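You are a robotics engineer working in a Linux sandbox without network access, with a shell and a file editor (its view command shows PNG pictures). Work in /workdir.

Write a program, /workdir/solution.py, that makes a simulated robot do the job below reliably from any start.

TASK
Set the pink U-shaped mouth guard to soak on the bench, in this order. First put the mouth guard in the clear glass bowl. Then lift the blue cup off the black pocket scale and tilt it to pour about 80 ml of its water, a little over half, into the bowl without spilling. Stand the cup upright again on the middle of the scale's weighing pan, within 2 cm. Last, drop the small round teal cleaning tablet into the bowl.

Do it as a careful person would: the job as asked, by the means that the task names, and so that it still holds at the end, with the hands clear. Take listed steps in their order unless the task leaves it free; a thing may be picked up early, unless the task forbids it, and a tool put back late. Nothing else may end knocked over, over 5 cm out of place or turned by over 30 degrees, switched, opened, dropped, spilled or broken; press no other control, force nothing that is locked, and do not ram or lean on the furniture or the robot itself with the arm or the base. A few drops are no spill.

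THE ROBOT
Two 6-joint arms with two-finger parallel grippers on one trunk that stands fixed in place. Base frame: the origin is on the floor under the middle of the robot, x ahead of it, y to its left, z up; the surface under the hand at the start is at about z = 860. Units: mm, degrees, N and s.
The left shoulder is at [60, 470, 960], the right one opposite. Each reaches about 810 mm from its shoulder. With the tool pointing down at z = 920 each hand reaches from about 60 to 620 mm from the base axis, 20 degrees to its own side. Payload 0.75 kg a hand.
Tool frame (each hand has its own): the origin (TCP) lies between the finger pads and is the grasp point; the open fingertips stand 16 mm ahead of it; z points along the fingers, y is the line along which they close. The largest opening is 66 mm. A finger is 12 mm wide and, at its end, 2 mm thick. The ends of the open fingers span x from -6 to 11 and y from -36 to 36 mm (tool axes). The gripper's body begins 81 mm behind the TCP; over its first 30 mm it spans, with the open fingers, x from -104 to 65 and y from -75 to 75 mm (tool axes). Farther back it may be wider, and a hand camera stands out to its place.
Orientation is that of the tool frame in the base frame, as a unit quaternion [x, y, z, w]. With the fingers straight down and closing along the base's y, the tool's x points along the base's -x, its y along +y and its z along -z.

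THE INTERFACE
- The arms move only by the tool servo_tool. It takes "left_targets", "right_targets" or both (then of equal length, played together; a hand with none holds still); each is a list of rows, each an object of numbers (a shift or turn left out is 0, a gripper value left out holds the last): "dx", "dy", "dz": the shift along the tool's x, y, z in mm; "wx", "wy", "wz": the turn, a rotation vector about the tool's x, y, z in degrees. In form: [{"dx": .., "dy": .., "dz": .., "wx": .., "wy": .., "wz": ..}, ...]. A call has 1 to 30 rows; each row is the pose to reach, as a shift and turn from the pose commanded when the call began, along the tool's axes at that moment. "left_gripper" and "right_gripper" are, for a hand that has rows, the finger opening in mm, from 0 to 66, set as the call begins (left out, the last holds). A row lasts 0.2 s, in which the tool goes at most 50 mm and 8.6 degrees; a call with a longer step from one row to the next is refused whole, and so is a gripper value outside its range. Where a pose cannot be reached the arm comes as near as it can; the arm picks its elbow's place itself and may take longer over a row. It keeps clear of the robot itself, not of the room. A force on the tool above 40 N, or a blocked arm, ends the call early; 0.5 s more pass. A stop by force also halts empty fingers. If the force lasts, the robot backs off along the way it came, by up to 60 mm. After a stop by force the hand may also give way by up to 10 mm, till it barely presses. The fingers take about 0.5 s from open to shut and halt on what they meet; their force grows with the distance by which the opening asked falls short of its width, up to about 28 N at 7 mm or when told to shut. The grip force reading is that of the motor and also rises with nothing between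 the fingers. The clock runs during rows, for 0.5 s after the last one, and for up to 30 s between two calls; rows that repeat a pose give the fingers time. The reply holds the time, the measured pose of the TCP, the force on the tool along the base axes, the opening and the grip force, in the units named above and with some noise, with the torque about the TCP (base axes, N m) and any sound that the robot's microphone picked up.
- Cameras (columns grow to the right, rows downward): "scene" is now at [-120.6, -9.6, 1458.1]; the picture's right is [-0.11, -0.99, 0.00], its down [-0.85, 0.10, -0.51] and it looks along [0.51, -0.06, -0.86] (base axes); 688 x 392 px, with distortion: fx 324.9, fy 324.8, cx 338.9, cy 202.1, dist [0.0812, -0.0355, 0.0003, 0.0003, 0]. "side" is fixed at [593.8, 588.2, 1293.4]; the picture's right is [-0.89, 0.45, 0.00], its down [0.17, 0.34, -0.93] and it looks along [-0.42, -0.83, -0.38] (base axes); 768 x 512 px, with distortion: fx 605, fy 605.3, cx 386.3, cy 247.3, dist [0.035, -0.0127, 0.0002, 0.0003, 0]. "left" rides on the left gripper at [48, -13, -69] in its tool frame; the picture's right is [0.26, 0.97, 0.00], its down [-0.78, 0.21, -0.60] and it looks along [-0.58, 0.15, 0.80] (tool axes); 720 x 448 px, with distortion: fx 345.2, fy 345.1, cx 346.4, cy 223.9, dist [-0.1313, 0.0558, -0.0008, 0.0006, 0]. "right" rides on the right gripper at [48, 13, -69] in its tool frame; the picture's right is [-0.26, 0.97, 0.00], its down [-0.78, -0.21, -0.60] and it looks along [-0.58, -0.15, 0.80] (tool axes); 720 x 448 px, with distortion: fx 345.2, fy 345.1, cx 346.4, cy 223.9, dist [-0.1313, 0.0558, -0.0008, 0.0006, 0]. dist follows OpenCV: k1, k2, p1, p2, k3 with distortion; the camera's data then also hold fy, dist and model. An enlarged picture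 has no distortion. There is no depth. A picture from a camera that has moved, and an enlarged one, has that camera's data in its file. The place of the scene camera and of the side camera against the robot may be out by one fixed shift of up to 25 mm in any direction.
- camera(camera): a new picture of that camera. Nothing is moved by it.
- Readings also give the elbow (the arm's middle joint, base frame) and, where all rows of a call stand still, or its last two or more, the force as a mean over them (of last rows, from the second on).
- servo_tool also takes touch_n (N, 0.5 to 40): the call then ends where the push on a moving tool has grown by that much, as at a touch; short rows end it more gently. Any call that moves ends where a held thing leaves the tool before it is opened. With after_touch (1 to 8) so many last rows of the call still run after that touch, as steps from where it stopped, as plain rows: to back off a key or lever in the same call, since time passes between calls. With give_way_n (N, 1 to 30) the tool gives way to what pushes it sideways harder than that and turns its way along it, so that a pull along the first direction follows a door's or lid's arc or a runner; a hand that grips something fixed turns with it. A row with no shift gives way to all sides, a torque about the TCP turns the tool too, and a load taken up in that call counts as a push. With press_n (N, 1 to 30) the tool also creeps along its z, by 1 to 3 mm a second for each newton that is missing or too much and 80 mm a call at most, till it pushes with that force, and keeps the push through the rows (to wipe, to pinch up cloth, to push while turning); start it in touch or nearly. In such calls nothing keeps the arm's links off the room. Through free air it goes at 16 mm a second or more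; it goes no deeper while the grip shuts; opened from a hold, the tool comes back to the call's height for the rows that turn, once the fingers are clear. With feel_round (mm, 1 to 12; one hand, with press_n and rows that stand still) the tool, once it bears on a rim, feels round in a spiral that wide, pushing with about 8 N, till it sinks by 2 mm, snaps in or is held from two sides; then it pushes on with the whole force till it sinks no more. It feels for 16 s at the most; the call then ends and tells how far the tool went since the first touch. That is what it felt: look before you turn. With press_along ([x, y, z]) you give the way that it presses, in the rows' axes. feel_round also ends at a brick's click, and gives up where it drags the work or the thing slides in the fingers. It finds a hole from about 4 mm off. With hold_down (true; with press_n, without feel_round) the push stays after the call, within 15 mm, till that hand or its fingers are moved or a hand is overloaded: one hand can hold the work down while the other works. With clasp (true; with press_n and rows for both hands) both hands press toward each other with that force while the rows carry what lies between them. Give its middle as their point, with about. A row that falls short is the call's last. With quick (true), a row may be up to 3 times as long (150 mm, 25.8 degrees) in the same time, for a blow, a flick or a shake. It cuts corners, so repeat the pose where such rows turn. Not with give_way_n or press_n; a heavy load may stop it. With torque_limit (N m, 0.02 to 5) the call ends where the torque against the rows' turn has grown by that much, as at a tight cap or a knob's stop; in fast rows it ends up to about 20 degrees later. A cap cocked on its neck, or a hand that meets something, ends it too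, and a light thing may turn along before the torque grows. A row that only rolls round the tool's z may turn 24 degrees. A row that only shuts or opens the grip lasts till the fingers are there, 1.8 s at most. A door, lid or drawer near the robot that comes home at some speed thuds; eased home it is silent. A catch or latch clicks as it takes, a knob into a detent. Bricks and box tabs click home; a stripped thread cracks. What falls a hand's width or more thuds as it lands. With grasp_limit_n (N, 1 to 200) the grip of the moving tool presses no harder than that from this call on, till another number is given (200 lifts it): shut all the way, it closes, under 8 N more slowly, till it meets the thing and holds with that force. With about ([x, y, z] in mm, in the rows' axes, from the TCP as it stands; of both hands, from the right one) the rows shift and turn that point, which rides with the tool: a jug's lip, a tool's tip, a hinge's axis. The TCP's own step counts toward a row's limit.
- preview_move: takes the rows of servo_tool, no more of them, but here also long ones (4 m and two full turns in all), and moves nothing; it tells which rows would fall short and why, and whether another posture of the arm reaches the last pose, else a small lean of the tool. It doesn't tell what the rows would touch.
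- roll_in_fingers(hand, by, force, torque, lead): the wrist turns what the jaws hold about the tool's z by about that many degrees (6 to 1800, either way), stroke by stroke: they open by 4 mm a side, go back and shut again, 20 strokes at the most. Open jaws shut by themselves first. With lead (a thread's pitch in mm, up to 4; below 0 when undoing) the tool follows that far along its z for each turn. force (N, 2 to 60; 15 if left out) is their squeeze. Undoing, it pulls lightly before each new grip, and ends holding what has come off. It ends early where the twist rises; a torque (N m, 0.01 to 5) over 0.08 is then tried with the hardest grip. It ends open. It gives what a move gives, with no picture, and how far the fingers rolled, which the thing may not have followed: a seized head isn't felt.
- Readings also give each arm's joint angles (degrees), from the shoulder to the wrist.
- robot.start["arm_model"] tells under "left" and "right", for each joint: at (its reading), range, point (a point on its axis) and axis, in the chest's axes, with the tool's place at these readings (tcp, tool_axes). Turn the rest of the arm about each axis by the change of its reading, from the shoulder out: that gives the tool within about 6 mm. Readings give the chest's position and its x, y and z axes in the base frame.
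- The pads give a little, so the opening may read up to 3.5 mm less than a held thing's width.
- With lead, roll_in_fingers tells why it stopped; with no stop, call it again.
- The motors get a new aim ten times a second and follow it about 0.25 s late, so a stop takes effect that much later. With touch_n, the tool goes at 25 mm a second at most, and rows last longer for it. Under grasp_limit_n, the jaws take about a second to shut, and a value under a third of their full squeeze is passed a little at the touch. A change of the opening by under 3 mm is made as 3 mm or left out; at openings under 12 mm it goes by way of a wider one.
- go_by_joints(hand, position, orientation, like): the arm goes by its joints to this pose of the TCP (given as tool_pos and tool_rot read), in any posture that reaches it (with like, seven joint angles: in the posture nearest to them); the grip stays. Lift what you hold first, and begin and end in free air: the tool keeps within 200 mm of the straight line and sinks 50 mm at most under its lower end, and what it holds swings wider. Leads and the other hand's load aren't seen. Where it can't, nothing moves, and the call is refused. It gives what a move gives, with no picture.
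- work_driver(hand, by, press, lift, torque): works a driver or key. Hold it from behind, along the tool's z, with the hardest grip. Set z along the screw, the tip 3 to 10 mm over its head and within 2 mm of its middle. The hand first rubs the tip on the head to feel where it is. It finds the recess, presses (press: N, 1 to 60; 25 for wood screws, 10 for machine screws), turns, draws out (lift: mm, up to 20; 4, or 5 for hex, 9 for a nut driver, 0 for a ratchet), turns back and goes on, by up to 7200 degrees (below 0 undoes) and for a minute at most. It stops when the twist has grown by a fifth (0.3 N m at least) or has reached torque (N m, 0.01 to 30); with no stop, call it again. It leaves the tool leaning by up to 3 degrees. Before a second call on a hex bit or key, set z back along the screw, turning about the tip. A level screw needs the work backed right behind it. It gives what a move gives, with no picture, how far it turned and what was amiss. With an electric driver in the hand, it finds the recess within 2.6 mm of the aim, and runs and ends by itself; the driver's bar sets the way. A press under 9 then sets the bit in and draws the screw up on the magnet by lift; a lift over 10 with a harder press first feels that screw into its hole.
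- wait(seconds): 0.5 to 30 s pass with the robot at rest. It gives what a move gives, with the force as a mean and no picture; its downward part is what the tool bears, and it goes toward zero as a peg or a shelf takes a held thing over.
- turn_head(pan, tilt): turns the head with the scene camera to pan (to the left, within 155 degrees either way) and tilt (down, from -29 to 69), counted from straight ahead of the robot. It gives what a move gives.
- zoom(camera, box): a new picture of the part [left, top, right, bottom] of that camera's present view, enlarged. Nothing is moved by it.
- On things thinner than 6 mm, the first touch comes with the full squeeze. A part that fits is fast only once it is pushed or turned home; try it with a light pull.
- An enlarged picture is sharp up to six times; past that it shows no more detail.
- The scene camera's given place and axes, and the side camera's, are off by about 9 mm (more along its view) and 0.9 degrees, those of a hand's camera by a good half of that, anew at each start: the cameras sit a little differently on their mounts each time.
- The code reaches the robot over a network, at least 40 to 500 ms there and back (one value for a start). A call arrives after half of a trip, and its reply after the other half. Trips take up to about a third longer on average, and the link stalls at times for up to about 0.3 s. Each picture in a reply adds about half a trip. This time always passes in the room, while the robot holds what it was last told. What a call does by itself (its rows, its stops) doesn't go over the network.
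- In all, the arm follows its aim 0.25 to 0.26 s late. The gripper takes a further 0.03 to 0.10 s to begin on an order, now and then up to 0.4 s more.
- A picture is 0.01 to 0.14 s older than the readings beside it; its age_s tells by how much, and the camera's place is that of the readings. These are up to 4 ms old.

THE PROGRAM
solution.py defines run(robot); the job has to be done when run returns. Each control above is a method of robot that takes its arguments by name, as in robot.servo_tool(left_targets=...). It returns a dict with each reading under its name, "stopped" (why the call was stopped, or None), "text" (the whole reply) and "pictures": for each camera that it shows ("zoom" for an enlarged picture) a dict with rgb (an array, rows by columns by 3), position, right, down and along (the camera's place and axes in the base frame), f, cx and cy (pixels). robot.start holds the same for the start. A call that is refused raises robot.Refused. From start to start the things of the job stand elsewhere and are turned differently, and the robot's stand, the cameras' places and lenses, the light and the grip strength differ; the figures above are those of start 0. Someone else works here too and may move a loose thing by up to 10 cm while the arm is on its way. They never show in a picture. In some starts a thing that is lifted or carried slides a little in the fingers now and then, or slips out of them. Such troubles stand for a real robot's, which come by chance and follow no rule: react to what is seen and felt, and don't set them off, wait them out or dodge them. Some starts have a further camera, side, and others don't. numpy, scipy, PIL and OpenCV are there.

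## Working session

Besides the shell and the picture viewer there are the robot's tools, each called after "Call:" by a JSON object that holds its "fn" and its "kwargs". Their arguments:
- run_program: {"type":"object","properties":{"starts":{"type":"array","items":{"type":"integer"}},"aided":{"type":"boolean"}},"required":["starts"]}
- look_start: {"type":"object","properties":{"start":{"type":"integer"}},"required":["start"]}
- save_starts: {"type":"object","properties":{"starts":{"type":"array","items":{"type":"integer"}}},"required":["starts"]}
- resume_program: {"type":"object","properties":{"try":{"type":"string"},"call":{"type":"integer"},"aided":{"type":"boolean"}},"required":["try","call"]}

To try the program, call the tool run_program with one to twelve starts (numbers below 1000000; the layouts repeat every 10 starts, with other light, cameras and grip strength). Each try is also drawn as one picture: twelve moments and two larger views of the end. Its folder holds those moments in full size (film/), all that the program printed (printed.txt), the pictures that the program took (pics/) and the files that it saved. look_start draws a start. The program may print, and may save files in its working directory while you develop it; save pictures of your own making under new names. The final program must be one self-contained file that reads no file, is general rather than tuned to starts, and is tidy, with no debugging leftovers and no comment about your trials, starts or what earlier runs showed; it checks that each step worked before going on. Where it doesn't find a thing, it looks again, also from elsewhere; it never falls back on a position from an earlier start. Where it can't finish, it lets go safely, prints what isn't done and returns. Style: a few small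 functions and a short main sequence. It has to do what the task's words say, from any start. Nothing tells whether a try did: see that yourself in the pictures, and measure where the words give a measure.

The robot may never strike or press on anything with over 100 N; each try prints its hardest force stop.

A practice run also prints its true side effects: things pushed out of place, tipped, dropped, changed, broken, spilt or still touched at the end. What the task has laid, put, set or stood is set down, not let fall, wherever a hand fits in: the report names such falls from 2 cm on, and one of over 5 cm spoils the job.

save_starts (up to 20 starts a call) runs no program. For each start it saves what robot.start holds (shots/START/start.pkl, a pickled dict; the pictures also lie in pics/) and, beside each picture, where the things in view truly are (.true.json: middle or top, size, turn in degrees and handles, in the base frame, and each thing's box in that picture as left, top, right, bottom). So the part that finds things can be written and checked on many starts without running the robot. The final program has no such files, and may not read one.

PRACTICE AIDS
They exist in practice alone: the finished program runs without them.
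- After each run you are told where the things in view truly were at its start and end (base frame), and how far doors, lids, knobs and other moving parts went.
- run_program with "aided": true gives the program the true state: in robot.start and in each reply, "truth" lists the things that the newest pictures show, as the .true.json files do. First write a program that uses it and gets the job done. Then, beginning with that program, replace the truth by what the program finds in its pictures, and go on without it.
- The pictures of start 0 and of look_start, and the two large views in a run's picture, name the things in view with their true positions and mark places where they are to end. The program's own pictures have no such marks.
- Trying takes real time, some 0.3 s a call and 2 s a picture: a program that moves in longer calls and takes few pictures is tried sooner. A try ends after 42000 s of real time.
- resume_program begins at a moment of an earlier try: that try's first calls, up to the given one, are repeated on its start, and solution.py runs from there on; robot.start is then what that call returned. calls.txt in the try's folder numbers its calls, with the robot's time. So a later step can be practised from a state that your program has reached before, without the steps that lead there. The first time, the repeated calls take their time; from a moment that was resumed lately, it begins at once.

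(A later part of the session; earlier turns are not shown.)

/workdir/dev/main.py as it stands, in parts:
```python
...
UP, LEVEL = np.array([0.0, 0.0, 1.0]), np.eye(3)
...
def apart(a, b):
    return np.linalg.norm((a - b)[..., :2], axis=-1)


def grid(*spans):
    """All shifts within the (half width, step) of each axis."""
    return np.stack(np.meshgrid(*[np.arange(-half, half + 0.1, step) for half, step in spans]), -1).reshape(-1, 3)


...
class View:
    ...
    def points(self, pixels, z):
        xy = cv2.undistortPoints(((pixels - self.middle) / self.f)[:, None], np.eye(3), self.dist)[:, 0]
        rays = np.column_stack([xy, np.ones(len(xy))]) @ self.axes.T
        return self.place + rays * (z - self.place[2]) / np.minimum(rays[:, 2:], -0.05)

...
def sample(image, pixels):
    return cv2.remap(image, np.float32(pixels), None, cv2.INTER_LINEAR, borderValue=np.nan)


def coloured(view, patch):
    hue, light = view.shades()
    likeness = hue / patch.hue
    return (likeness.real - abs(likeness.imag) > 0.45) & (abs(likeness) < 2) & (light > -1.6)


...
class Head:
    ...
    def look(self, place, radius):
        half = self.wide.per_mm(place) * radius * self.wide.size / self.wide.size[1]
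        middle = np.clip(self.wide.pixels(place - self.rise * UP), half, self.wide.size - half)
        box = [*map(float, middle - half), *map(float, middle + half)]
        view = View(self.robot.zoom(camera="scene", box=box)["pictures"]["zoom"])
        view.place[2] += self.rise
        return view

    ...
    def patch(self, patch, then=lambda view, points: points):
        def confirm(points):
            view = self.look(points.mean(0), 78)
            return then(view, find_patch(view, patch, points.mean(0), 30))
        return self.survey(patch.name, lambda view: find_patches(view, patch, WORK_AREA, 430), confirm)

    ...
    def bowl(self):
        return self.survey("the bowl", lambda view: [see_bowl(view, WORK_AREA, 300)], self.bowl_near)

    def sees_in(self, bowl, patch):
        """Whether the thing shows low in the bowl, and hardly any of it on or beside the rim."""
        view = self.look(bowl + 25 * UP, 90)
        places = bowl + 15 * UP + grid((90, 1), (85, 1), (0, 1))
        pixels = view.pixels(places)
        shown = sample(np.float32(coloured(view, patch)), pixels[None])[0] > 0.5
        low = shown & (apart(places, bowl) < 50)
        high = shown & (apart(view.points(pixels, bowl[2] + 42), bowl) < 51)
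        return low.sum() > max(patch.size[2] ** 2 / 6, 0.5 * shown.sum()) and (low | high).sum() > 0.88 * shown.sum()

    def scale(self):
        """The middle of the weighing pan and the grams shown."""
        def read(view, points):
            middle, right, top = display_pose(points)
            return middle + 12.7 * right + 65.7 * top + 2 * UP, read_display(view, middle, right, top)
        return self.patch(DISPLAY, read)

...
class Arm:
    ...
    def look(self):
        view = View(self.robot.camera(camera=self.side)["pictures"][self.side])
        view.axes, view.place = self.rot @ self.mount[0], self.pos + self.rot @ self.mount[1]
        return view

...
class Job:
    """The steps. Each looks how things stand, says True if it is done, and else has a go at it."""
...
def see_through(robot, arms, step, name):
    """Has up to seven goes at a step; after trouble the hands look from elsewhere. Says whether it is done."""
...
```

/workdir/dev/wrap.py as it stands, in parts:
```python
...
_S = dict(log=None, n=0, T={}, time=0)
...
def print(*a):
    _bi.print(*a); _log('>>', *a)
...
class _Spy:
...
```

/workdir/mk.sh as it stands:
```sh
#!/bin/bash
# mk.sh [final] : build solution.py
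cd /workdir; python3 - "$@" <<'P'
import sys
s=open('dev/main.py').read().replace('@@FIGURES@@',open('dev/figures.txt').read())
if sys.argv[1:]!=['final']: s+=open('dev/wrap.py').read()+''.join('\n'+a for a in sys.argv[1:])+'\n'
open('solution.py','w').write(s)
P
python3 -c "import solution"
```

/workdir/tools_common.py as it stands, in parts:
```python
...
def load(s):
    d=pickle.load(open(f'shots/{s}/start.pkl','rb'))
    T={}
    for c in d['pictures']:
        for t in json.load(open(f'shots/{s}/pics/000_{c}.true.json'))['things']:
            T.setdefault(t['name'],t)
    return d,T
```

View /tmp/m.png

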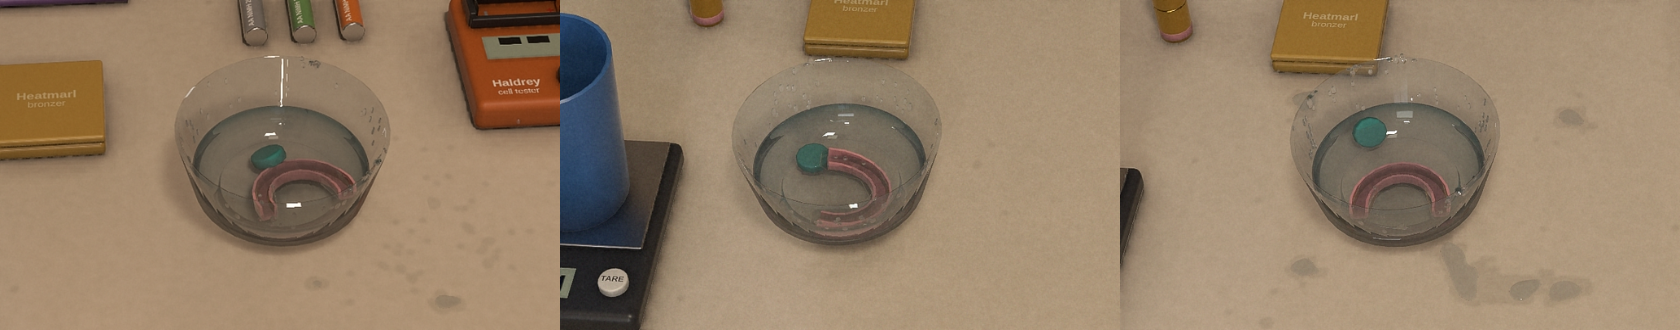

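```bash
cd /workdir; python3 - <<'P'
s=open('dev/main.py').read()
a=s.index('    def sees_in(self'); b=s.index('    def scale(self):')
s=s[:a]+'''    def sees_in(self, bowl, patch):
        """Whether the thing shows low in the bowl, and hardly any of it on or beside the rim."""
        view, area = self.look(bowl + 25 * UP, 90), patch.size[2] ** 2
        places = bowl + 15 * UP + grid((90, 1), (85, 1), (0, 1))
        pixels = view.pixels(places)
        shown = sample(np.float32(coloured(view, patch)), pixels[None])[0] > 0.5
        low, high = apart(places, bowl) < 50, apart(view.points(pixels, bowl[2] + 42), bowl) < 51
        return (shown & low).sum() > max(area / 16, shown.sum() / 2) and (shown & ~low & ~high).sum() < area / 8

'''+s[b:]
open('dev/main.py','w').write(s)
P
for d in runs/0{32,34,38,56,58,59,61,73}_*; do grep -h Trouble $d/printed.txt | uniq -c | sed "s|^|${d:5} |" | cut -c1-150; done
cat > dev/exp_rest.py <<'E'
def run(robot):
    _S['log'] = open('log.txt', 'w'); robot = _Spy(robot)
    class S(dict): pass
    st = dict(robot.start); st['pictures'] = {s: robot.camera(camera=s)['pictures'][s] for s in ('left', 'right')}
    st.setdefault('arm_model', _pk.load(open('/workdir/shots/0/start.pkl', 'rb'))['arm_model']); robot.start = st
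    job = Job(robot); job.full = 195; arms = job.left, job.right
    for step in (job.level_head, job.put_guard_in, job.drop_tablet_in): print(see_through(robot, arms, step, 'x'))
E
ls shots | head -3; ./mk.sh "$(cat dev/exp_rest.py)"
```

```text
034_start319       7 Trouble in putting the mouth guard in the bowl: the mouth guard is not to be seen.
038_start425       3 Trouble in pouring the water and standing the cup back: the cup is not to be seen.
038_start425       2 Trouble in pouring the water and standing the cup back: the scale's display is not to be seen.
038_start425       1 Trouble in pouring the water and standing the cup back: the cup is not to be seen.
038_start426       1 Trouble in pouring the water and standing the cup back: the left arm was held up.
038_start426       5 Trouble in pouring the water and standing the cup back: the cup is not to be seen.
038_start428       1 Trouble in pouring the water and standing the cup back: the left arm was held up.
038_start428       5 Trouble in pouring the water and standing the cup back: the cup is not to be seen.
038_start429       1 Trouble in pouring the water and standing the cup back: the left arm was held up.
038_start429       5 Trouble in pouring the water and standing the cup back: the cup is not to be seen.
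056_start204       1 Trouble in dropping the tablet in the bowl: the right arm was held up.
059_start643       3 Trouble in dropping the tablet in the bowl: the bowl is not to be seen.
059_start643       1 Trouble in dropping the tablet in the bowl: the right arm was held up.
059_start647       4 Trouble in pouring the water and standing the cup back: the cup has slid down in the fingers.
059_start649       2 Trouble in putting the mouth guard in the bowl: the mouth guard is not to be seen.
061_start751       1 Trouble in pouring the water and standing the cup back: the cup has slid down in the fingers.
061_start751       1 Trouble in pouring the water and standing the cup back: the left arm was held up.
061_start751       4 Trouble in pouring the water and standing the cup back: the cup is not to be seen.
061_start758       1 Trouble in pouring the water and standing the cup back: the left arm was held up.
073_start863       1 Trouble in pouring the water and standing the cup back: the cup has slid down in the fingers.
073_start867       7 Trouble in keeping the mouth guard in the water: the mouth guard is not to be seen.
0
1
10
```

Call:
{"fn": "resume_program", "kwargs": {"try": "073_start867", "call": 131}}

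```text
start 867: the program ran to its end; ended at 207 s after 56 calls; force stops 0; side effects: none; picture: runs/075_start867/film.png
truly, at the start (base frame, mm): mouth guard middle [314.0, -203.0, 865.0], turned -169.0 degrees; glass blending bowl middle [450.0, -113.0, 885.0], turned 129.0 degrees; rinse cup middle [420.0, 127.0, 927.0], turned -85.0 degrees; pocket scale pan top [420.0, 127.0, 879.0], turned -85.0 degrees; cleaning tablet middle [425.0, -250.0, 864.0], turned 18.0 degrees; tare button middle [358.0, 88.0, 879.0], slid to -0.0 (shut 0.0, open 3.0); pocket scale middle [400.0, 125.0, 869.0], turned -85.0 degrees; lipstick cap middle [592.0, 100.0, 910.0], turned -85.0 degrees; lipstick middle [592.0, 100.0, 893.0], turned -85.0 degrees; bronzer compact lid middle [600.0, 1.0, 872.0], turned to -0.0 degrees (shut 0.0, open 120.0); bronzer compact middle [600.0, 1.0, 864.0], turned -85.0 degrees; battery test button middle [612.0, -306.0, 883.0], slid to -0.0 (shut 0.0, open 3.0); battery tester middle [642.0, -282.0, 877.0], turned -85.0 degrees; sunday morning lid middle [604.0, -401.0, 884.0], turned to -0.0 degrees (shut 0.0, open 110.0)
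truly, at the end (base frame, mm): mouth guard middle [468.0, -99.0, 886.0], turned 83.0 degrees; glass blending bowl middle [450.0, -113.0, 885.0], turned 129.0 degrees; rinse cup middle [418.0, 126.0, 927.0], turned -84.0 degrees; pocket scale pan top [420.0, 127.0, 879.0], turned -85.0 degrees; cleaning tablet middle [447.0, -114.0, 869.0], turned -61.0 degrees; distilled water bottle cap middle [564.0, 459.0, 1021.0], turned -85.0 degrees; distilled water bottle middle [564.0, 459.0, 943.0], turned -85.0 degrees; silver ring middle [542.0, 377.0, 867.0], turned -85.0 degrees; press-on nail strip middle [545.0, 568.0, 866.0], turned -85.0 degrees; nail polish cap middle [557.0, 669.0, 913.0], turned -85.0 degrees; gold ring middle [572.0, 380.0, 866.0], turned -85.0 degrees; tuesday morning lid middle [608.0, -454.0, 884.0], turned to -0.0 degrees (shut 0.0, open 110.0); monday morning lid middle [606.0, -427.0, 884.0], turned to -0.0 degrees (shut 0.0, open 110.0); wednesday morning lid middle [610.0, -480.0, 884.0], turned to -0.0 degrees (shut 0.0, open 110.0); sunday morning lid middle [604.0, -401.0, 884.0], turned to -0.0 degrees (shut 0.0, open 110.0); jewelry dish middle [563.0, 339.0, 868.0], turned -85.0 degrees
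truly, parts that move: tare button slides from 0 (shut) to 3 (open) mm: -0 at the start, -0 to -0 on the way, -0 at the end; bronzer compact lid turns from 0 (shut) to 120 (open) degrees: -0 at the start, -0 to -0 on the way, -0 at the end; battery test button slides from 0 (shut) to 3 (open) mm: -0 at the start, -0 to -0 on the way, -0 at the end; sunday morning lid turns from 0 (shut) to 110 (open) degrees: -0 at the start, -0 to -0 on the way, -0 at the end; tuesday morning lid turns from 0 (shut) to 110 (open) degrees: -0 at the start, -0 to -0 on the way, -0 at the end; monday morning lid turns from 0 (shut) to 110 (open) degrees: -0 at the start, -0 to -0 on the way, -0 at the end; wednesday morning lid turns from 0 (shut) to 110 (open) degrees: -0 at the start, -0 to -0 on the way, -0 at the end; thursday morning lid turns from 0 (shut) to 110 (open) degrees: -0 at the start, -0 to -0 on the way, -0 at the end
True
True
True
```

```bash
cd /workdir; ./mk.sh final; awk 'length>120' solution.py | wc -l; cp solution.py dev/solution_076_final.py; cp dev/main.py dev/main_076.py; df -h /workdir | tail -1
```

```text
0
/dev/vda        252G  9.1G   73G  12% /
```

Call:
{"fn": "run_program", "kwargs": {"starts": [970,971,972,973,974,975,976,977,978,979]}}

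```text
start 970: the program ran to its end; ended at 247 s after 176 calls; force stops 0; side effects: none; picture: runs/076_start970/film.png
truly, at the start (base frame, mm): mouth guard middle [326.0, -324.0, 865.0], turned 149.0 degrees; glass blending bowl middle [308.0, -86.0, 885.0], turned 104.0 degrees; rinse cup middle [424.0, 125.0, 927.0], turned -95.0 degrees; pocket scale pan top [424.0, 125.0, 879.0], turned -95.0 degrees; cleaning tablet middle [454.0, -318.0, 864.0], turned 163.0 degrees; tare button middle [357.0, 96.0, 879.0], slid to -0.0 (shut 0.0, open 3.0); pocket scale middle [404.0, 126.0, 869.0], turned -95.0 degrees; battery test button middle [541.0, -335.0, 883.0], slid to -0.0 (shut 0.0, open 3.0); sunday morning lid middle [518.0, -427.0, 884.0], turned to -0.0 degrees (shut 0.0, open 110.0); monday morning lid middle [515.0, -453.0, 884.0], turned to -0.0 degrees (shut 0.0, open 110.0); battery tester middle [575.0, -315.0, 877.0], turned -95.0 degrees; tuesday morning lid middle [513.0, -479.0, 884.0], turned to -0.0 degrees (shut 0.0, open 110.0); battery contact spring middle [606.0, -292.0, 887.0], slid to -0.0 (shut 0.0, open 3.0); lipstick cap middle [589.0, 70.0, 910.0], turned -95.0 degrees; wednesday morning lid middle [511.0, -505.0, 884.0], turned to -0.0 degrees (shut 0.0, open 110.0); lipstick middle [589.0, 70.0, 893.0], turned -95.0 degrees
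truly, at the end (base frame, mm): mouth guard middle [290.0, -90.0, 878.0], turned 160.0 degrees; glass blending bowl middle [308.0, -86.0, 885.0], turned 104.0 degrees; rinse cup middle [421.0, 124.0, 927.0], turned -95.0 degrees; pocket scale pan top [423.0, 125.0, 879.0], turned -95.0 degrees; cleaning tablet middle [320.0, -101.0, 874.0], turned 81.0 degrees; tuesday morning lid middle [513.0, -479.0, 884.0], turned to -0.0 degrees (shut 0.0, open 110.0); wednesday morning lid middle [511.0, -505.0, 884.0], turned to -0.0 degrees (shut 0.0, open 110.0); monday morning lid middle [515.0, -453.0, 884.0], turned to -0.0 degrees (shut 0.0, open 110.0); thursday morning lid middle [508.0, -532.0, 884.0], turned to -0.0 degrees (shut 0.0, open 110.0); distilled water bottle cap middle [621.0, 428.0, 1021.0], turned -95.0 degrees; sunday morning lid middle [518.0, -427.0, 884.0], turned to -0.0 degrees (shut 0.0, open 110.0); friday morning lid middle [506.0, -558.0, 884.0], turned to -0.0 degrees (shut 0.0, open 110.0); saturday morning lid middle [504.0, -584.0, 884.0], turned to -0.0 degrees (shut 0.0, open 110.0); morning pill organizer middle [513.0, -506.0, 871.0], turned -95.0 degrees; battery test button middle [541.0, -335.0, 883.0], slid to -0.0 (shut 0.0, open 3.0); distilled water bottle middle [621.0, 428.0, 943.0], turned -95.0 degrees
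truly, parts that move: tare button slides from 0 (shut) to 3 (open) mm: -0 at the start, -0 to -0 on the way, -0 at the end; battery test button slides from 0 (shut) to 3 (open) mm: -0 at the start, -0 to -0 on the way, -0 at the end; sunday morning lid turns from 0 (shut) to 110 (open) degrees: -0 at the start, -0 to -0 on the way, -0 at the end; monday morning lid turns from 0 (shut) to 110 (open) degrees: -0 at the start, -0 to -0 on the way, -0 at the end; tuesday morning lid turns from 0 (shut) to 110 (open) degrees: -0 at the start, -0 to -0 on the way, -0 at the end; battery contact spring slides from 0 (shut) to 3 (open) mm: -0 at the start, -0 to -0 on the way, -0 at the end; wednesday morning lid turns from 0 (shut) to 110 (open) degrees: -0 at the start, -0 to -0 on the way, -0 at the end; thursday morning lid turns from 0 (shut) to 110 (open) degrees: -0 at the start, -0 to -0 on the way, -0 at the end
Poured 82 g; the cup stands 2 mm off the middle.
Done.

start 971: the program ran to its end; ended at 275 s after 173 calls; force stops 0; side effects: none; picture: runs/076_start971/film.png
truly, at the start (base frame, mm): mouth guard middle [395.0, -142.0, 865.0], turned 158.0 degrees; glass blending bowl middle [491.0, 72.0, 885.0], turned 76.0 degrees; rinse cup middle [478.0, 217.0, 927.0], turned -94.0 degrees; pocket scale pan top [478.0, 217.0, 879.0], turned -94.0 degrees; cleaning tablet middle [492.0, -259.0, 864.0], turned 76.0 degrees; tare button middle [412.0, 187.0, 879.0], slid to -0.0 (shut 0.0, open 3.0); pocket scale middle [458.0, 218.0, 869.0], turned -94.0 degrees; lipstick cap middle [645.0, 165.0, 910.0], turned -94.0 degrees; lipstick middle [645.0, 165.0, 893.0], turned -94.0 degrees; bronzer compact lid middle [638.0, 66.0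, 872.0], turned to -0.0 degrees (shut 0.0, open 120.0); bronzer compact middle [638.0, 66.0, 864.0], turned -94.0 degrees; battery test button middle [605.0, -240.0, 883.0], slid to -0.0 (shut 0.0, open 3.0)
truly, at the end (base frame, mm): mouth guard middle [491.0, 58.0, 878.0], turned -95.0 degrees; glass blending bowl middle [491.0, 72.0, 885.0], turned 76.0 degrees; rinse cup middle [477.0, 215.0, 927.0], turned -95.0 degrees; pocket scale pan top [478.0, 217.0, 879.0], turned -94.0 degrees; cleaning tablet middle [508.0, 83.0, 874.0], turned -2.0 degrees; saturday morning lid middle [572.0, -490.0, 884.0], turned to -0.0 degrees (shut 0.0, open 110.0); friday morning lid middle [574.0, -464.0, 884.0], turned to -0.0 degrees (shut 0.0, open 110.0); thursday morning lid middle [576.0, -438.0, 884.0], turned to -0.0 degrees (shut 0.0, open 110.0); wednesday morning lid middle [577.0, -411.0, 884.0], turned to -0.0 degrees (shut 0.0, open 110.0); tuesday morning lid middle [579.0, -385.0, 884.0], turned to -0.0 degrees (shut 0.0, open 110.0); distilled water bottle cap middle [670.0, 524.0, 1021.0], turned -94.0 degrees; morning pill organizer middle [580.0, -412.0, 871.0], turned -94.0 degrees; monday morning lid middle [581.0, -359.0, 884.0], turned to -0.0 degrees (shut 0.0, open 110.0); tare button middle [412.0, 187.0, 879.0], slid to -0.0 (shut 0.0, open 3.0); vitamin tablet middle [569.0, -589.0, 867.0], turned -94.0 degrees; pocket scale middle [458.0, 218.0, 869.0], turned -94.0 degrees
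truly, parts that move: tare button slides from 0 (shut) to 3 (open) mm: -0 at the start, -0 to -0 on the way, -0 at the end; bronzer compact lid turns from 0 (shut) to 120 (open) degrees: -0 at the start, -0 to -0 on the way, -0 at the end; battery test button slides from 0 (shut) to 3 (open) mm: -0 at the start, -0 to -0 on the way, -0 at the end; saturday morning lid turns from 0 (shut) to 110 (open) degrees: -0 at the start, -0 to -0 on the way, -0 at the end; friday morning lid turns from 0 (shut) to 110 (open) degrees: -0 at the start, -0 to -0 on the way, -0 at the end; thursday morning lid turns from 0 (shut) to 110 (open) degrees: -0 at the start, -0 to -0 on the way, -0 at the end; wednesday morning lid turns from 0 (shut) to 110 (open) degrees: -0 at the start, -0 to -0 on the way, -0 at the end; tuesday morning lid turns from 0 (shut) to 110 (open) degrees: -0 at the start, -0 to -0 on the way, -0 at the end
Poured 85 g; the cup stands 2 mm off the middle.
Done.

start 972: the program ran to its end; ended at 350 s after 244 calls; force stops 1, the hardest at 40 N; side effects: none; picture: runs/076_start972/film.png
truly, at the start (base frame, mm): mouth guard middle [246.0, -172.0, 865.0], turned -150.0 degrees; glass blending bowl middle [394.0, -141.0, 885.0], turned 46.0 degrees; rinse cup middle [376.0, 159.0, 927.0], turned -90.0 degrees; pocket scale pan top [376.0, 159.0, 879.0], turned -90.0 degrees; cleaning tablet middle [316.0, -249.0, 864.0], turned -151.0 degrees; distilled water bottle cap middle [548.0, 478.0, 1021.0], turned -90.0 degrees; distilled water bottle middle [548.0, 478.0, 943.0], turned -90.0 degrees; battery test button middle [532.0, -289.0, 883.0], slid to -0.0 (shut 0.0, open 3.0); silver ring middle [520.0, 398.0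, 867.0], turned -90.0 degrees; battery tester middle [564.0, -267.0, 877.0], turned -90.0 degrees; sunday morning lid middle [516.0, -383.0, 884.0], turned to -0.0 degrees (shut 0.0, open 110.0); gold ring middle [550.0, 398.0, 866.0], turned -90.0 degrees; jewelry dish middle [538.0, 358.0, 868.0], turned -90.0 degrees; press-on nail strip middle [539.0, 588.0, 866.0], turned -90.0 degrees; bangle middle [537.0, 336.0, 867.0], turned -90.0 degrees; monday morning lid middle [515.0, -409.0, 884.0], turned to -0.0 degrees (shut 0.0, open 110.0)
truly, at the end (base frame, mm): mouth guard middle [387.0, -130.0, 877.0], turned 153.0 degrees; glass blending bowl middle [394.0, -141.0, 885.0], turned 46.0 degrees; rinse cup middle [373.0, 155.0, 927.0], turned -90.0 degrees; pocket scale pan top [376.0, 159.0, 879.0], turned -90.0 degrees; cleaning tablet middle [376.0, -137.0, 869.0], turned 21.0 degrees; distilled water bottle cap middle [548.0, 478.0, 1021.0], turned -90.0 degrees; distilled water bottle middle [548.0, 478.0, 943.0], turned -90.0 degrees; wednesday morning lid middle [515.0, -462.0, 884.0], turned to -0.0 degrees (shut 0.0, open 110.0); thursday morning lid middle [515.0, -488.0, 884.0], turned to -0.0 degrees (shut 0.0, open 110.0); tuesday morning lid middle [515.0, -436.0, 884.0], turned to -0.0 degrees (shut 0.0, open 110.0); friday morning lid middle [515.0, -515.0, 884.0], turned to -0.0 degrees (shut 0.0, open 110.0); monday morning lid middle [515.0, -409.0, 884.0], turned to -0.0 degrees (shut 0.0, open 110.0); saturday morning lid middle [515.0, -541.0, 884.0], turned to -0.0 degrees (shut 0.0, open 110.0); sunday morning lid middle [516.0, -383.0, 884.0], turned to -0.0 degrees (shut 0.0, open 110.0); morning pill organizer middle [518.0, -462.0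, 871.0], turned -90.0 degrees; silver ring middle [520.0, 398.0, 867.0], turned -90.0 degrees
truly, parts that move: battery test button slides from 0 (shut) to 3 (open) mm: -0 at the start, -0 to -0 on the way, -0 at the end; sunday morning lid turns from 0 (shut) to 110 (open) degrees: -0 at the start, -0 to -0 on the way, -0 at the end; monday morning lid turns from 0 (shut) to 110 (open) degrees: -0 at the start, -0 to -0 on the way, -0 at the end; wednesday morning lid turns from 0 (shut) to 110 (open) degrees: -0 at the start, -0 to -0 on the way, -0 at the end; thursday morning lid turns from 0 (shut) to 110 (open) degrees: -0 at the start, -0 to -0 on the way, -0 at the end; tuesday morning lid turns from 0 (shut) to 110 (open) degrees: -0 at the start, -0 to -0 on the way, -0 at the end; friday morning lid turns from 0 (shut) to 110 (open) degrees: -0 at the start, -0 to -0 on the way, -0 at the end; saturday morning lid turns from 0 (shut) to 110 (open) degrees: -0 at the start, -0 to -0 on the way, -0 at the end
Trouble in pouring the water and standing the cup back: the left arm was held up.
Poured 84 g; the cup stands 4 mm off the middle.
Done.

start 973: the program ran to its end; ended at 252 s after 176 calls; force stops 0; side effects: none; picture: runs/076_start973/film.png
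truly, at the start (base frame, mm): mouth guard middle [353.0, -203.0, 865.0], turned 67.0 degrees; glass blending bowl middle [356.0, -58.0, 885.0], turned -16.0 degrees; rinse cup middle [373.0, 105.0, 927.0], turned -90.0 degrees; pocket scale pan top [373.0, 105.0, 879.0], turned -90.0 degrees; cleaning tablet middle [325.0, -291.0, 864.0], turned 6.0 degrees; tare button middle [309.0, 71.0, 879.0], slid to -0.0 (shut 0.0, open 3.0); pocket scale middle [353.0, 105.0, 869.0], turned -90.0 degrees; lipstick cap middle [543.0, 66.0, 910.0], turned -90.0 degrees; lipstick middle [543.0, 66.0, 893.0], turned -90.0 degrees; bronzer compact lid middle [543.0, -34.0, 872.0], turned to -0.0 degrees (shut 0.0, open 120.0); bronzer compact middle [543.0, -34.0, 864.0], turned -90.0 degrees; battery test button middle [531.0, -341.0, 883.0], slid to -0.0 (shut 0.0, open 3.0); battery tester middle [563.0, -319.0, 877.0], turned -90.0 degrees; bangle middle [532.0, 284.0, 867.0], turned -90.0 degrees; sunday morning lid middle [516.0, -435.0, 884.0], turned to -0.0 degrees (shut 0.0, open 110.0); comb middle [618.0, 126.0, 862.0], turned 0.0 degrees
truly, at the end (base frame, mm): mouth guard middle [355.0, -68.0, 877.0], turned 97.0 degrees; glass blending bowl middle [354.0, -62.0, 885.0], turned -17.0 degrees; rinse cup middle [376.0, 109.0, 927.0], turned -88.0 degrees; pocket scale pan top [373.0, 105.0, 879.0], turned -90.0 degrees; cleaning tablet middle [337.0, -79.0, 869.0], turned -56.0 degrees; distilled water bottle cap middle [542.0, 426.0, 1021.0], turned -90.0 degrees; distilled water bottle middle [542.0, 426.0, 943.0], turned -90.0 degrees; monday morning lid middle [516.0, -462.0, 884.0], turned to -0.0 degrees (shut 0.0, open 110.0); tuesday morning lid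 middle [516.0, -488.0, 884.0], turned to -0.0 degrees (shut 0.0, open 110.0); sunday morning lid middle [516.0, -435.0, 884.0], turned to -0.0 degrees (shut 0.0, open 110.0); wednesday morning lid middle [516.0, -514.0, 884.0], turned to -0.0 degrees (shut 0.0, open 110.0); thursday morning lid middle [516.0, -541.0, 884.0], turned to -0.0 degrees (shut 0.0, open 110.0); friday morning lid middle [516.0, -567.0, 884.0], turned to -0.0 degrees (shut 0.0, open 110.0); morning pill organizer middle [518.0, -514.0, 871.0], turned -90.0 degrees; saturday morning lid middle [516.0, -594.0, 884.0], turned to -0.0 degrees (shut 0.0, open 110.0); press-on nail strip middle [532.0, 536.0, 866.0], turned -90.0 degrees
truly, parts that move: tare button slides from 0 (shut) to 3 (open) mm: -0 at the start, -0 to -0 on the way, -0 at the end; bronzer compact lid turns from 0 (shut) to 120 (open) degrees: -0 at the start, -0 to -0 on the way, -0 at the end; battery test button slides from 0 (shut) to 3 (open) mm: -0 at the start, -0 to -0 on the way, -0 at the end; sunday morning lid turns from 0 (shut) to 110 (open) degrees: -0 at the start, -0 to -0 on the way, -0 at the end; monday morning lid turns from 0 (shut) to 110 (open) degrees: -0 at the start, -0 to -0 on the way, -0 at the end; tuesday morning lid turns from 0 (shut) to 110 (open) degrees: -0 at the start, -0 to -0 on the way, -0 at the end; wednesday morning lid turns from 0 (shut) to 110 (open) degrees: -0 at the start, -0 to -0 on the way, -0 at the end; thursday morning lid turns from 0 (shut) to 110 (open) degrees: -0 at the start, -0 to -0 on the way, -0 at the end
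Poured 80 g; the cup stands 4 mm off the middle.
Done.

start 974: the program ran to its end; ended at 210 s after 177 calls; force stops 0; side effects: none; picture: runs/076_start974/film.png
truly, at the start (base frame, mm): mouth guard middle [385.0, -194.0, 865.0], turned -48.0 degrees; glass blending bowl middle [456.0, 90.0, 885.0], turned -173.0 degrees; rinse cup middle [419.0, 290.0, 927.0], turned -92.0 degrees; pocket scale pan top [419.0, 290.0, 879.0], turned -92.0 degrees; cleaning tablet middle [399.0, -87.0, 864.0], turned 52.0 degrees; tare button middle [354.0, 258.0, 879.0], slid to -0.0 (shut 0.0, open 3.0); pocket scale middle [399.0, 290.0, 869.0], turned -92.0 degrees; saturday morning lid middle [532.0, -415.0, 884.0], turned to -0.0 degrees (shut 0.0, open 110.0); lipstick cap middle [587.0, 243.0, 910.0], turned -92.0 degrees; friday morning lid middle [534.0, -388.0, 884.0], turned to -0.0 degrees (shut 0.0, open 110.0); vitamin tablet middle [533.0, -486.0, 867.0], turned -92.0 degrees; vitamin tablet middle [532.0, -514.0, 867.0], turned -92.0 degrees; thursday morning lid middle [535.0, -362.0, 884.0], turned to -0.0 degrees (shut 0.0, open 110.0); vitamin tablet middle [531.0, -542.0, 867.0], turned -92.0 degrees; lipstick middle [587.0, 243.0, 893.0], turned -92.0 degrees; wednesday morning lid middle [536.0, -336.0, 884.0], turned to -0.0 degrees (shut 0.0, open 110.0)
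truly, at the end (base frame, mm): mouth guard middle [462.0, 76.0, 878.0], turned -157.0 degrees; glass blending bowl middle [456.0, 90.0, 885.0], turned -173.0 degrees; rinse cup middle [419.0, 287.0, 927.0], turned -93.0 degrees; pocket scale pan top [419.0, 290.0, 879.0], turned -92.0 degrees; cleaning tablet middle [474.0, 103.0, 869.0], turned -29.0 degrees; tare button middle [354.0, 258.0, 879.0], slid to -0.0 (shut 0.0, open 3.0); pocket scale middle [399.0, 290.0, 869.0], turned -92.0 degrees; distilled water bottle cap middle [602.0, 602.0, 1021.0], turned -92.0 degrees; saturday morning lid middle [532.0, -415.0, 884.0], turned to -0.0 degrees (shut 0.0, open 110.0); friday morning lid middle [534.0, -388.0, 884.0], turned to -0.0 degrees (shut 0.0, open 110.0); vitamin tablet middle [533.0, -486.0, 867.0], turned -92.0 degrees; vitamin tablet middle [532.0, -514.0, 867.0], turned -92.0 degrees; thursday morning lid middle [535.0, -362.0, 884.0], turned to -0.0 degrees (shut 0.0, open 110.0); vitamin tablet middle [531.0, -542.0, 867.0], turned -92.0 degrees; tablet dish middle [546.0, -516.0, 868.0], turned -92.0 degrees; wednesday morning lid middle [536.0, -336.0, 884.0], turned to -0.0 degrees (shut 0.0, open 110.0)
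truly, parts that move: tare button slides from 0 (shut) to 3 (open) mm: -0 at the start, -0 to -0 on the way, -0 at the end; saturday morning lid turns from 0 (shut) to 110 (open) degrees: -0 at the start, -0 to -0 on the way, -0 at the end; friday morning lid turns from 0 (shut) to 110 (open) degrees: -0 at the start, -0 to -0 on the way, -0 at the end; thursday morning lid turns from 0 (shut) to 110 (open) degrees: -0 at the start, -0 to -0 on the way, -0 at the end; wednesday morning lid turns from 0 (shut) to 110 (open) degrees: -0 at the start, -0 to -0 on the way, -0 at the end; sunday morning lid turns from 0 (shut) to 110 (open) degrees: -0 at the start, -0 to -0 on the way, -0 at the end; battery test button slides from 0 (shut) to 3 (open) mm: -0 at the start, -0 to -0 on the way, -0 at the end; monday morning lid turns from 0 (shut) to 110 (open) degrees: -0 at the start, -0 to -0 on the way, -0 at the end
Poured 83 g; the cup stands 1 mm off the middle.
Done.

start 975: the program ran to its end; ended at 191 s after 174 calls; force stops 0; side effects: none; picture: runs/076_start975/film.png
truly, at the start (base frame, mm): mouth guard middle [341.0, -278.0, 865.0], turned -142.0 degrees; glass blending bowl middle [389.0, -14.0, 885.0], turned -135.0 degrees; rinse cup middle [390.0, 165.0, 927.0], turned -86.0 degrees; pocket scale pan top [390.0, 165.0, 879.0], turned -86.0 degrees; cleaning tablet middle [468.0, -180.0, 864.0], turned -39.0 degrees; tare button middle [329.0, 127.0, 879.0], slid to -0.0 (shut 0.0, open 3.0); pocket scale middle [370.0, 164.0, 869.0], turned -86.0 degrees; lipstick cap middle [563.0, 136.0, 910.0], turned -86.0 degrees; battery test button middle [576.0, -271.0, 883.0], slid to -0.0 (shut 0.0, open 3.0); lipstick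 middle [563.0, 136.0, 893.0], turned -86.0 degrees; bronzer compact lid middle [569.0, 36.0, 872.0], turned to -0.0 degrees (shut 0.0, open 120.0); bronzer compact middle [569.0, 36.0, 864.0], turned -86.0 degrees; battery tester middle [606.0, -247.0, 877.0], turned -86.0 degrees; sunday morning lid middle [566.0, -366.0, 884.0], turned to -0.0 degrees (shut 0.0, open 110.0); monday morning lid middle [568.0, -392.0, 884.0], turned to -0.0 degrees (shut 0.0, open 110.0); tuesday morning lid middle [569.0, -418.0, 884.0], turned to -0.0 degrees (shut 0.0, open 110.0)
truly, at the end (base frame, mm): mouth guard middle [373.0, -11.0, 874.0], turned -34.0 degrees; glass blending bowl middle [389.0, -14.0, 885.0], turned -135.0 degrees; rinse cup middle [389.0, 164.0, 927.0], turned -85.0 degrees; pocket scale pan top [390.0, 165.0, 879.0], turned -86.0 degrees; cleaning tablet middle [392.0, -21.0, 879.0], turned -115.0 degrees; distilled water bottle cap middle [540.0, 495.0, 1021.0], turned -86.0 degrees; distilled water bottle middle [540.0, 495.0, 943.0], turned -86.0 degrees; silver ring middle [517.0, 414.0, 867.0], turned -86.0 degrees; gold ring middle [547.0, 415.0, 866.0], turned -86.0 degrees; wednesday morning lid middle [571.0, -445.0, 884.0], turned to -0.0 degrees (shut 0.0, open 110.0); thursday morning lid middle [573.0, -471.0, 884.0], turned to -0.0 degrees (shut 0.0, open 110.0); jewelry dish middle [538.0, 375.0, 868.0], turned -86.0 degrees; press-on nail strip middle [523.0, 604.0, 866.0], turned -86.0 degrees; tuesday morning lid middle [569.0, -418.0, 884.0], turned to -0.0 degrees (shut 0.0, open 110.0); friday morning lid middle [574.0, -497.0, 884.0], turned to -0.0 degrees (shut 0.0, open 110.0); monday morning lid middle [568.0, -392.0, 884.0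], turned to -0.0 degrees (shut 0.0, open 110.0)
truly, parts that move: tare button slides from 0 (shut) to 3 (open) mm: -0 at the start, -0 to -0 on the way, -0 at the end; battery test button slides from 0 (shut) to 3 (open) mm: -0 at the start, -0 to -0 on the way, -0 at the end; bronzer compact lid turns from 0 (shut) to 120 (open) degrees: -0 at the start, -0 to -0 on the way, -0 at the end; sunday morning lid turns from 0 (shut) to 110 (open) degrees: -0 at the start, -0 to -0 on the way, -0 at the end; monday morning lid turns from 0 (shut) to 110 (open) degrees: -0 at the start, -0 to -0 on the way, -0 at the end; tuesday morning lid turns from 0 (shut) to 110 (open) degrees: -0 at the start, -0 to -0 on the way, -0 at the end; wednesday morning lid turns from 0 (shut) to 110 (open) degrees: -0 at the start, -0 to -0 on the way, -0 at the end; thursday morning lid turns from 0 (shut) to 110 (open) degrees: -0 at the start, -0 to -0 on the way, -0 at the end
Poured 78 g; the cup stands 1 mm off the middle.
Done.

start 976: the program ran to its end; ended at 228 s after 174 calls; force stops 0; side effects: none; picture: runs/076_start976/film.png
truly, at the start (base frame, mm): mouth guard middle [333.0, -307.0, 865.0], turned -123.0 degrees; glass blending bowl middle [375.0, -131.0, 885.0], turned -86.0 degrees; rinse cup middle [440.0, 82.0, 927.0], turned -96.0 degrees; pocket scale pan top [440.0, 82.0, 879.0], turned -96.0 degrees; cleaning tablet middle [478.0, -225.0, 864.0], turned -27.0 degrees; tare button middle [372.0, 55.0, 879.0], slid to -0.0 (shut 0.0, open 3.0); pocket scale middle [420.0, 84.0, 869.0], turned -96.0 degrees; lipstick cap middle [605.0, 25.0, 910.0], turned -96.0 degrees; lipstick middle [605.0, 25.0, 893.0], turned -96.0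 degrees; battery test button middle [552.0, -378.0, 883.0], slid to -0.0 (shut 0.0, open 3.0); bronzer compact lid middle [595.0, -74.0, 872.0], turned to -0.0 degrees (shut 0.0, open 120.0); bronzer compact middle [595.0, -74.0, 864.0], turned -96.0 degrees; sunday morning lid middle [527.0, -470.0, 884.0], turned to -0.0 degrees (shut 0.0, open 110.0); battery tester middle [586.0, -360.0, 877.0], turned -96.0 degrees
truly, at the end (base frame, mm): mouth guard middle [361.0, -141.0, 876.0], turned 128.0 degrees; glass blending bowl middle [375.0, -131.0, 885.0], turned -86.0 degrees; rinse cup middle [438.0, 82.0, 927.0], turned -96.0 degrees; pocket scale pan top [439.0, 82.0, 879.0], turned -96.0 degrees; cleaning tablet middle [386.0, -125.0, 873.0], turned -89.0 degrees; monday morning lid middle [524.0, -496.0, 884.0], turned to -0.0 degrees (shut 0.0, open 110.0); sunday morning lid middle [527.0, -470.0, 884.0], turned to -0.0 degrees (shut 0.0, open 110.0); tuesday morning lid middle [522.0, -522.0, 884.0], turned to -0.0 degrees (shut 0.0, open 110.0); wednesday morning lid middle [519.0, -549.0, 884.0], turned to -0.0 degrees (shut 0.0, open 110.0); thursday morning lid middle [516.0, -575.0, 884.0], turned to -0.0 degrees (shut 0.0, open 110.0); friday morning lid middle [514.0, -601.0, 884.0], turned to -0.0 degrees (shut 0.0, open 110.0); morning pill organizer middle [521.0, -549.0, 871.0], turned -96.0 degrees; distilled water bottle cap middle [641.0, 384.0, 1021.0], turned -96.0 degrees; saturday morning lid middle [511.0, -628.0, 884.0], turned to -0.0 degrees (shut 0.0, open 110.0); battery test button middle [552.0, -378.0, 883.0], slid to -0.0 (shut 0.0, open 3.0); distilled water bottle middle [641.0, 384.0, 943.0], turned -96.0 degrees
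truly, parts that move: tare button slides from 0 (shut) to 3 (open) mm: -0 at the start, -0 to -0 on the way, -0 at the end; battery test button slides from 0 (shut) to 3 (open) mm: -0 at the start, -0 to -0 on the way, -0 at the end; bronzer compact lid turns from 0 (shut) to 120 (open) degrees: -0 at the start, -0 to -0 on the way, -0 at the end; sunday morning lid turns from 0 (shut) to 110 (open) degrees: -0 at the start, -0 to -0 on the way, -0 at the end; monday morning lid turns from 0 (shut) to 110 (open) degrees: -0 at the start, -0 to -0 on the way, -0 at the end; tuesday morning lid turns from 0 (shut) to 110 (open) degrees: -0 at the start, -0 to -0 on the way, -0 at the end; wednesday morning lid turns from 0 (shut) to 110 (open) degrees: -0 at the start, -0 to -0 on the way, -0 at the end; thursday morning lid turns from 0 (shut) to 110 (open) degrees: -0 at the start, -0 to -0 on the way, -0 at the end
Poured 84 g; the cup stands 2 mm off the middle.
Done.

start 977: the program ran to its end; ended at 215 s after 174 calls; force stops 0; side effects: none; picture: runs/076_start977/film.png
truly, at the start (base frame, mm): mouth guard middle [314.0, -203.0, 865.0], turned -169.0 degrees; glass blending bowl middle [450.0, -113.0, 885.0], turned 129.0 degrees; rinse cup middle [420.0, 127.0, 927.0], turned -85.0 degrees; pocket scale pan top [420.0, 127.0, 879.0], turned -85.0 degrees; cleaning tablet middle [425.0, -250.0, 864.0], turned 18.0 degrees; tare button middle [358.0, 88.0, 879.0], slid to -0.0 (shut 0.0, open 3.0); pocket scale middle [400.0, 125.0, 869.0], turned -85.0 degrees; lipstick cap middle [592.0, 100.0, 910.0], turned -85.0 degrees; lipstick middle [592.0, 100.0, 893.0], turned -85.0 degrees; battery test button middle [612.0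, -306.0, 883.0], slid to -0.0 (shut 0.0, open 3.0); bronzer compact lid middle [600.0, 1.0, 872.0], turned to -0.0 degrees (shut 0.0, open 120.0); bronzer compact middle [600.0, 1.0, 864.0], turned -85.0 degrees; battery tester middle [642.0, -282.0, 877.0], turned -85.0 degrees; sunday morning lid middle [604.0, -401.0, 884.0], turned to -0.0 degrees (shut 0.0, open 110.0); bangle middle [565.0, 317.0, 867.0], turned -85.0 degrees; battery contact spring middle [669.0, -254.0, 887.0], slid to -0.0 (shut 0.0, open 3.0)
truly, at the end (base frame, mm): mouth guard middle [438.0, -118.0, 876.0], turned 147.0 degrees; glass blending bowl middle [450.0, -112.0, 885.0], turned 129.0 degrees; rinse cup middle [416.0, 127.0, 927.0], turned -86.0 degrees; pocket scale pan top [420.0, 127.0, 879.0], turned -85.0 degrees; cleaning tablet middle [466.0, -109.0, 873.0], turned -72.0 degrees; distilled water bottle cap middle [564.0, 459.0, 1021.0], turned -85.0 degrees; distilled water bottle middle [564.0, 459.0, 943.0], turned -85.0 degrees; silver ring middle [542.0, 377.0, 867.0], turned -85.0 degrees; press-on nail strip middle [545.0, 568.0, 866.0], turned -85.0 degrees; nail polish cap middle [557.0, 669.0, 913.0], turned -85.0 degrees; jewelry dish middle [563.0, 339.0, 868.0], turned -85.0 degrees; tuesday morning lid middle [608.0, -454.0, 884.0], turned to -0.0 degrees (shut 0.0, open 110.0); monday morning lid middle [606.0, -427.0, 884.0], turned to -0.0 degrees (shut 0.0, open 110.0); wednesday morning lid middle [610.0, -480.0, 884.0], turned to -0.0 degrees (shut 0.0, open 110.0); sunday morning lid middle [604.0, -401.0, 884.0], turned to -0.0 degrees (shut 0.0, open 110.0); thursday morning lid middle [613.0, -506.0, 884.0], turned to -0.0 degrees (shut 0.0, open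 110.0)
truly, parts that move: tare button slides from 0 (shut) to 3 (open) mm: -0 at the start, -0 to -0 on the way, -0 at the end; battery test button slides from 0 (shut) to 3 (open) mm: -0 at the start, -0 to -0 on the way, -0 at the end; bronzer compact lid turns from 0 (shut) to 120 (open) degrees: -0 at the start, -0 to -0 on the way, -0 at the end; sunday morning lid turns from 0 (shut) to 110 (open) degrees: -0 at the start, -0 to -0 on the way, -0 at the end; battery contact spring slides from 0 (shut) to 3 (open) mm: -0 at the start, -0 to -0 on the way, -0 at the end; tuesday morning lid turns from 0 (shut) to 110 (open) degrees: -0 at the start, -0 to -0 on the way, -0 at the end; monday morning lid turns from 0 (shut) to 110 (open) degrees: -0 at the start, -0 to -0 on the way, -0 at the end; wednesday morning lid turns from 0 (shut) to 110 (open) degrees: -0 at the start, -0 to -0 on the way, -0 at the end
Poured 84 g; the cup stands 3 mm off the middle.
Done.

start 978: the program ran to its end; ended at 207 s after 176 calls; force stops 0; side effects: none; picture: runs/076_start978/film.png
truly, at the start (base frame, mm): mouth guard middle [281.0, -207.0, 865.0], turned 0.0 degrees; glass blending bowl middle [417.0, -36.0, 885.0], turned 127.0 degrees; rinse cup middle [444.0, 135.0, 927.0], turned -96.0 degrees; pocket scale pan top [444.0, 135.0, 879.0], turned -96.0 degrees; cleaning tablet middle [441.0, -192.0, 864.0], turned -107.0 degrees; tare button middle [377.0, 108.0, 879.0], slid to -0.0 (shut 0.0, open 3.0); pocket scale middle [424.0, 137.0, 869.0], turned -96.0 degrees; battery test button middle [557.0, -325.0, 883.0], slid to -0.0 (shut 0.0, open 3.0); lipstick cap middle [609.0, 79.0, 910.0], turned -96.0 degrees; battery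 tester middle [591.0, -307.0, 877.0], turned -96.0 degrees; bronzer compact lid middle [599.0, -21.0, 872.0], turned to -0.0 degrees (shut 0.0, open 120.0); lipstick middle [609.0, 79.0, 893.0], turned -96.0 degrees; sunday morning lid middle [532.0, -417.0, 884.0], turned to -0.0 degrees (shut 0.0, open 110.0); bronzer compact middle [599.0, -21.0, 864.0], turned -96.0 degrees; monday morning lid middle [529.0, -443.0, 884.0], turned to -0.0 degrees (shut 0.0, open 110.0); aa battery middle [660.0, -215.0, 866.0], turned -96.0 degrees
truly, at the end (base frame, mm): mouth guard middle [411.0, -49.0, 877.0], turned -17.0 degrees; glass blending bowl middle [417.0, -36.0, 885.0], turned 127.0 degrees; rinse cup middle [442.0, 137.0, 927.0], turned -96.0 degrees; pocket scale pan top [444.0, 135.0, 879.0], turned -96.0 degrees; cleaning tablet middle [432.0, -30.0, 869.0], turned -177.0 degrees; wednesday morning lid middle [524.0, -496.0, 884.0], turned to -0.0 degrees (shut 0.0, open 110.0); tuesday morning lid middle [527.0, -470.0, 884.0], turned to -0.0 degrees (shut 0.0, open 110.0); thursday morning lid middle [522.0, -522.0, 884.0], turned to -0.0 degrees (shut 0.0, open 110.0); monday morning lid middle [529.0, -443.0, 884.0], turned to -0.0 degrees (shut 0.0, open 110.0); friday morning lid middle [519.0, -548.0, 884.0], turned to -0.0 degrees (shut 0.0, open 110.0); sunday morning lid middle [532.0, -417.0, 884.0], turned to -0.0 degrees (shut 0.0, open 110.0); saturday morning lid middle [516.0, -575.0, 884.0], turned to -0.0 degrees (shut 0.0, open 110.0); morning pill organizer middle [527.0, -496.0, 871.0], turned -96.0 degrees; distilled water bottle cap middle [645.0, 437.0, 1021.0], turned -96.0 degrees; battery test button middle [557.0, -325.0, 883.0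], slid to -0.0 (shut 0.0, open 3.0); distilled water bottle middle [645.0, 437.0, 943.0], turned -96.0 degrees
truly, parts that move: tare button slides from 0 (shut) to 3 (open) mm: -0 at the start, -0 to -0 on the way, -0 at the end; battery test button slides from 0 (shut) to 3 (open) mm: -0 at the start, -0 to -0 on the way, -0 at the end; bronzer compact lid turns from 0 (shut) to 120 (open) degrees: -0 at the start, -0 to -0 on the way, -0 at the end; sunday morning lid turns from 0 (shut) to 110 (open) degrees: -0 at the start, -0 to -0 on the way, -0 at the end; monday morning lid turns from 0 (shut) to 110 (open) degrees: -0 at the start, -0 to -0 on the way, -0 at the end; wednesday morning lid turns from 0 (shut) to 110 (open) degrees: -0 at the start, -0 to -0 on the way, -0 at the end; tuesday morning lid turns from 0 (shut) to 110 (open) degrees: -0 at the start, -0 to -0 on the way, -0 at the end; thursday morning lid turns from 0 (shut) to 110 (open) degrees: -0 at the start, -0 to -0 on the way, -0 at the end
Poured 76 g; the cup stands 2 mm off the middle.
Done.

start 979: the program ran to its end; ended at 256 s after 176 calls; force stops 0; side effects: none; picture: runs/076_start979/film.png
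truly, at the start (base frame, mm): mouth guard middle [334.0, -33.0, 865.0], turned 71.0 degrees; glass blending bowl middle [516.0, -42.0, 885.0], turned 119.0 degrees; rinse cup middle [398.0, 219.0, 927.0], turned -85.0 degrees; pocket scale pan top [398.0, 219.0, 879.0], turned -85.0 degrees; cleaning tablet middle [399.0, -224.0, 864.0], turned -132.0 degrees; tare button middle [337.0, 180.0, 879.0], slid to -0.0 (shut 0.0, open 3.0); pocket scale middle [378.0, 217.0, 869.0], turned -85.0 degrees; lipstick cap middle [570.0, 193.0, 910.0], turned -85.0 degrees; lipstick middle [570.0, 193.0, 893.0], turned -85.0 degrees; bronzer compact lid middle [578.0, 93.0, 872.0], turned to -0.0 degrees (shut 0.0, open 120.0); bronzer compact middle [578.0, 93.0, 864.0], turned -85.0 degrees; battery test button middle [591.0, -214.0, 883.0], slid to -0.0 (shut 0.0, open 3.0); sunday morning lid middle [583.0, -309.0, 884.0], turned to -0.0 degrees (shut 0.0, open 110.0); battery tester middle [621.0, -190.0, 877.0], turned -85.0 degrees; monday morning lid middle [586.0, -335.0, 884.0], turned to -0.0 degrees (shut 0.0, open 110.0)
truly, at the end (base frame, mm): mouth guard middle [532.0, -33.0, 877.0], turned 150.0 degrees; glass blending bowl middle [516.0, -41.0, 885.0], turned 118.0 degrees; rinse cup middle [398.0, 220.0, 927.0], turned -89.0 degrees; pocket scale pan top [398.0, 219.0, 879.0], turned -85.0 degrees; cleaning tablet middle [518.0, -53.0, 869.0], turned 147.0 degrees; distilled water bottle cap middle [541.0, 551.0, 1021.0], turned -85.0 degrees; distilled water bottle middle [541.0, 551.0, 943.0], turned -85.0 degrees; silver ring middle [520.0, 469.0, 867.0], turned -85.0 degrees; jewelry dish middle [541.0, 431.0, 868.0], turned -85.0 degrees;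 gold ring middle [550.0, 472.0, 866.0], turned -85.0 degrees; bangle middle [543.0, 409.0, 867.0], turned -85.0 degrees; pocket scale middle [378.0, 217.0, 869.0], turned -85.0 degrees; friday morning lid middle [594.0, -440.0, 884.0], turned to -0.0 degrees (shut 0.0, open 110.0); saturday morning lid middle [596.0, -467.0, 884.0], turned to -0.0 degrees (shut 0.0, open 110.0); thursday morning lid middle [592.0, -414.0, 884.0], turned to -0.0 degrees (shut 0.0, open 110.0); tare button middle [337.0, 180.0, 879.0], slid to -0.0 (shut 0.0, open 3.0)
truly, parts that move: tare button slides from 0 (shut) to 3 (open) mm: -0 at the start, -0 to -0 on the way, -0 at the end; bronzer compact lid turns from 0 (shut) to 120 (open) degrees: -0 at the start, -0 to -0 on the way, -0 at the end; battery test button slides from 0 (shut) to 3 (open) mm: -0 at the start, -0 to -0 on the way, -0 at the end; sunday morning lid turns from 0 (shut) to 110 (open) degrees: -0 at the start, -0 to -0 on the way, -0 at the end; monday morning lid turns from 0 (shut) to 110 (open) degrees: -0 at the start, -0 to -0 on the way, -0 at the end; friday morning lid turns from 0 (shut) to 110 (open) degrees: -0 at the start, -0 to -0 on the way, -0 at the end; saturday morning lid turns from 0 (shut) to 110 (open) degrees: -0 at the start, -0 to -0 on the way, -0 at the end; thursday morning lid turns from 0 (shut) to 110 (open) degrees: -0 at the start, -0 to -0 on the way, -0 at the end
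Poured 79 g; the cup stands 2 mm off the middle.
Done.
```

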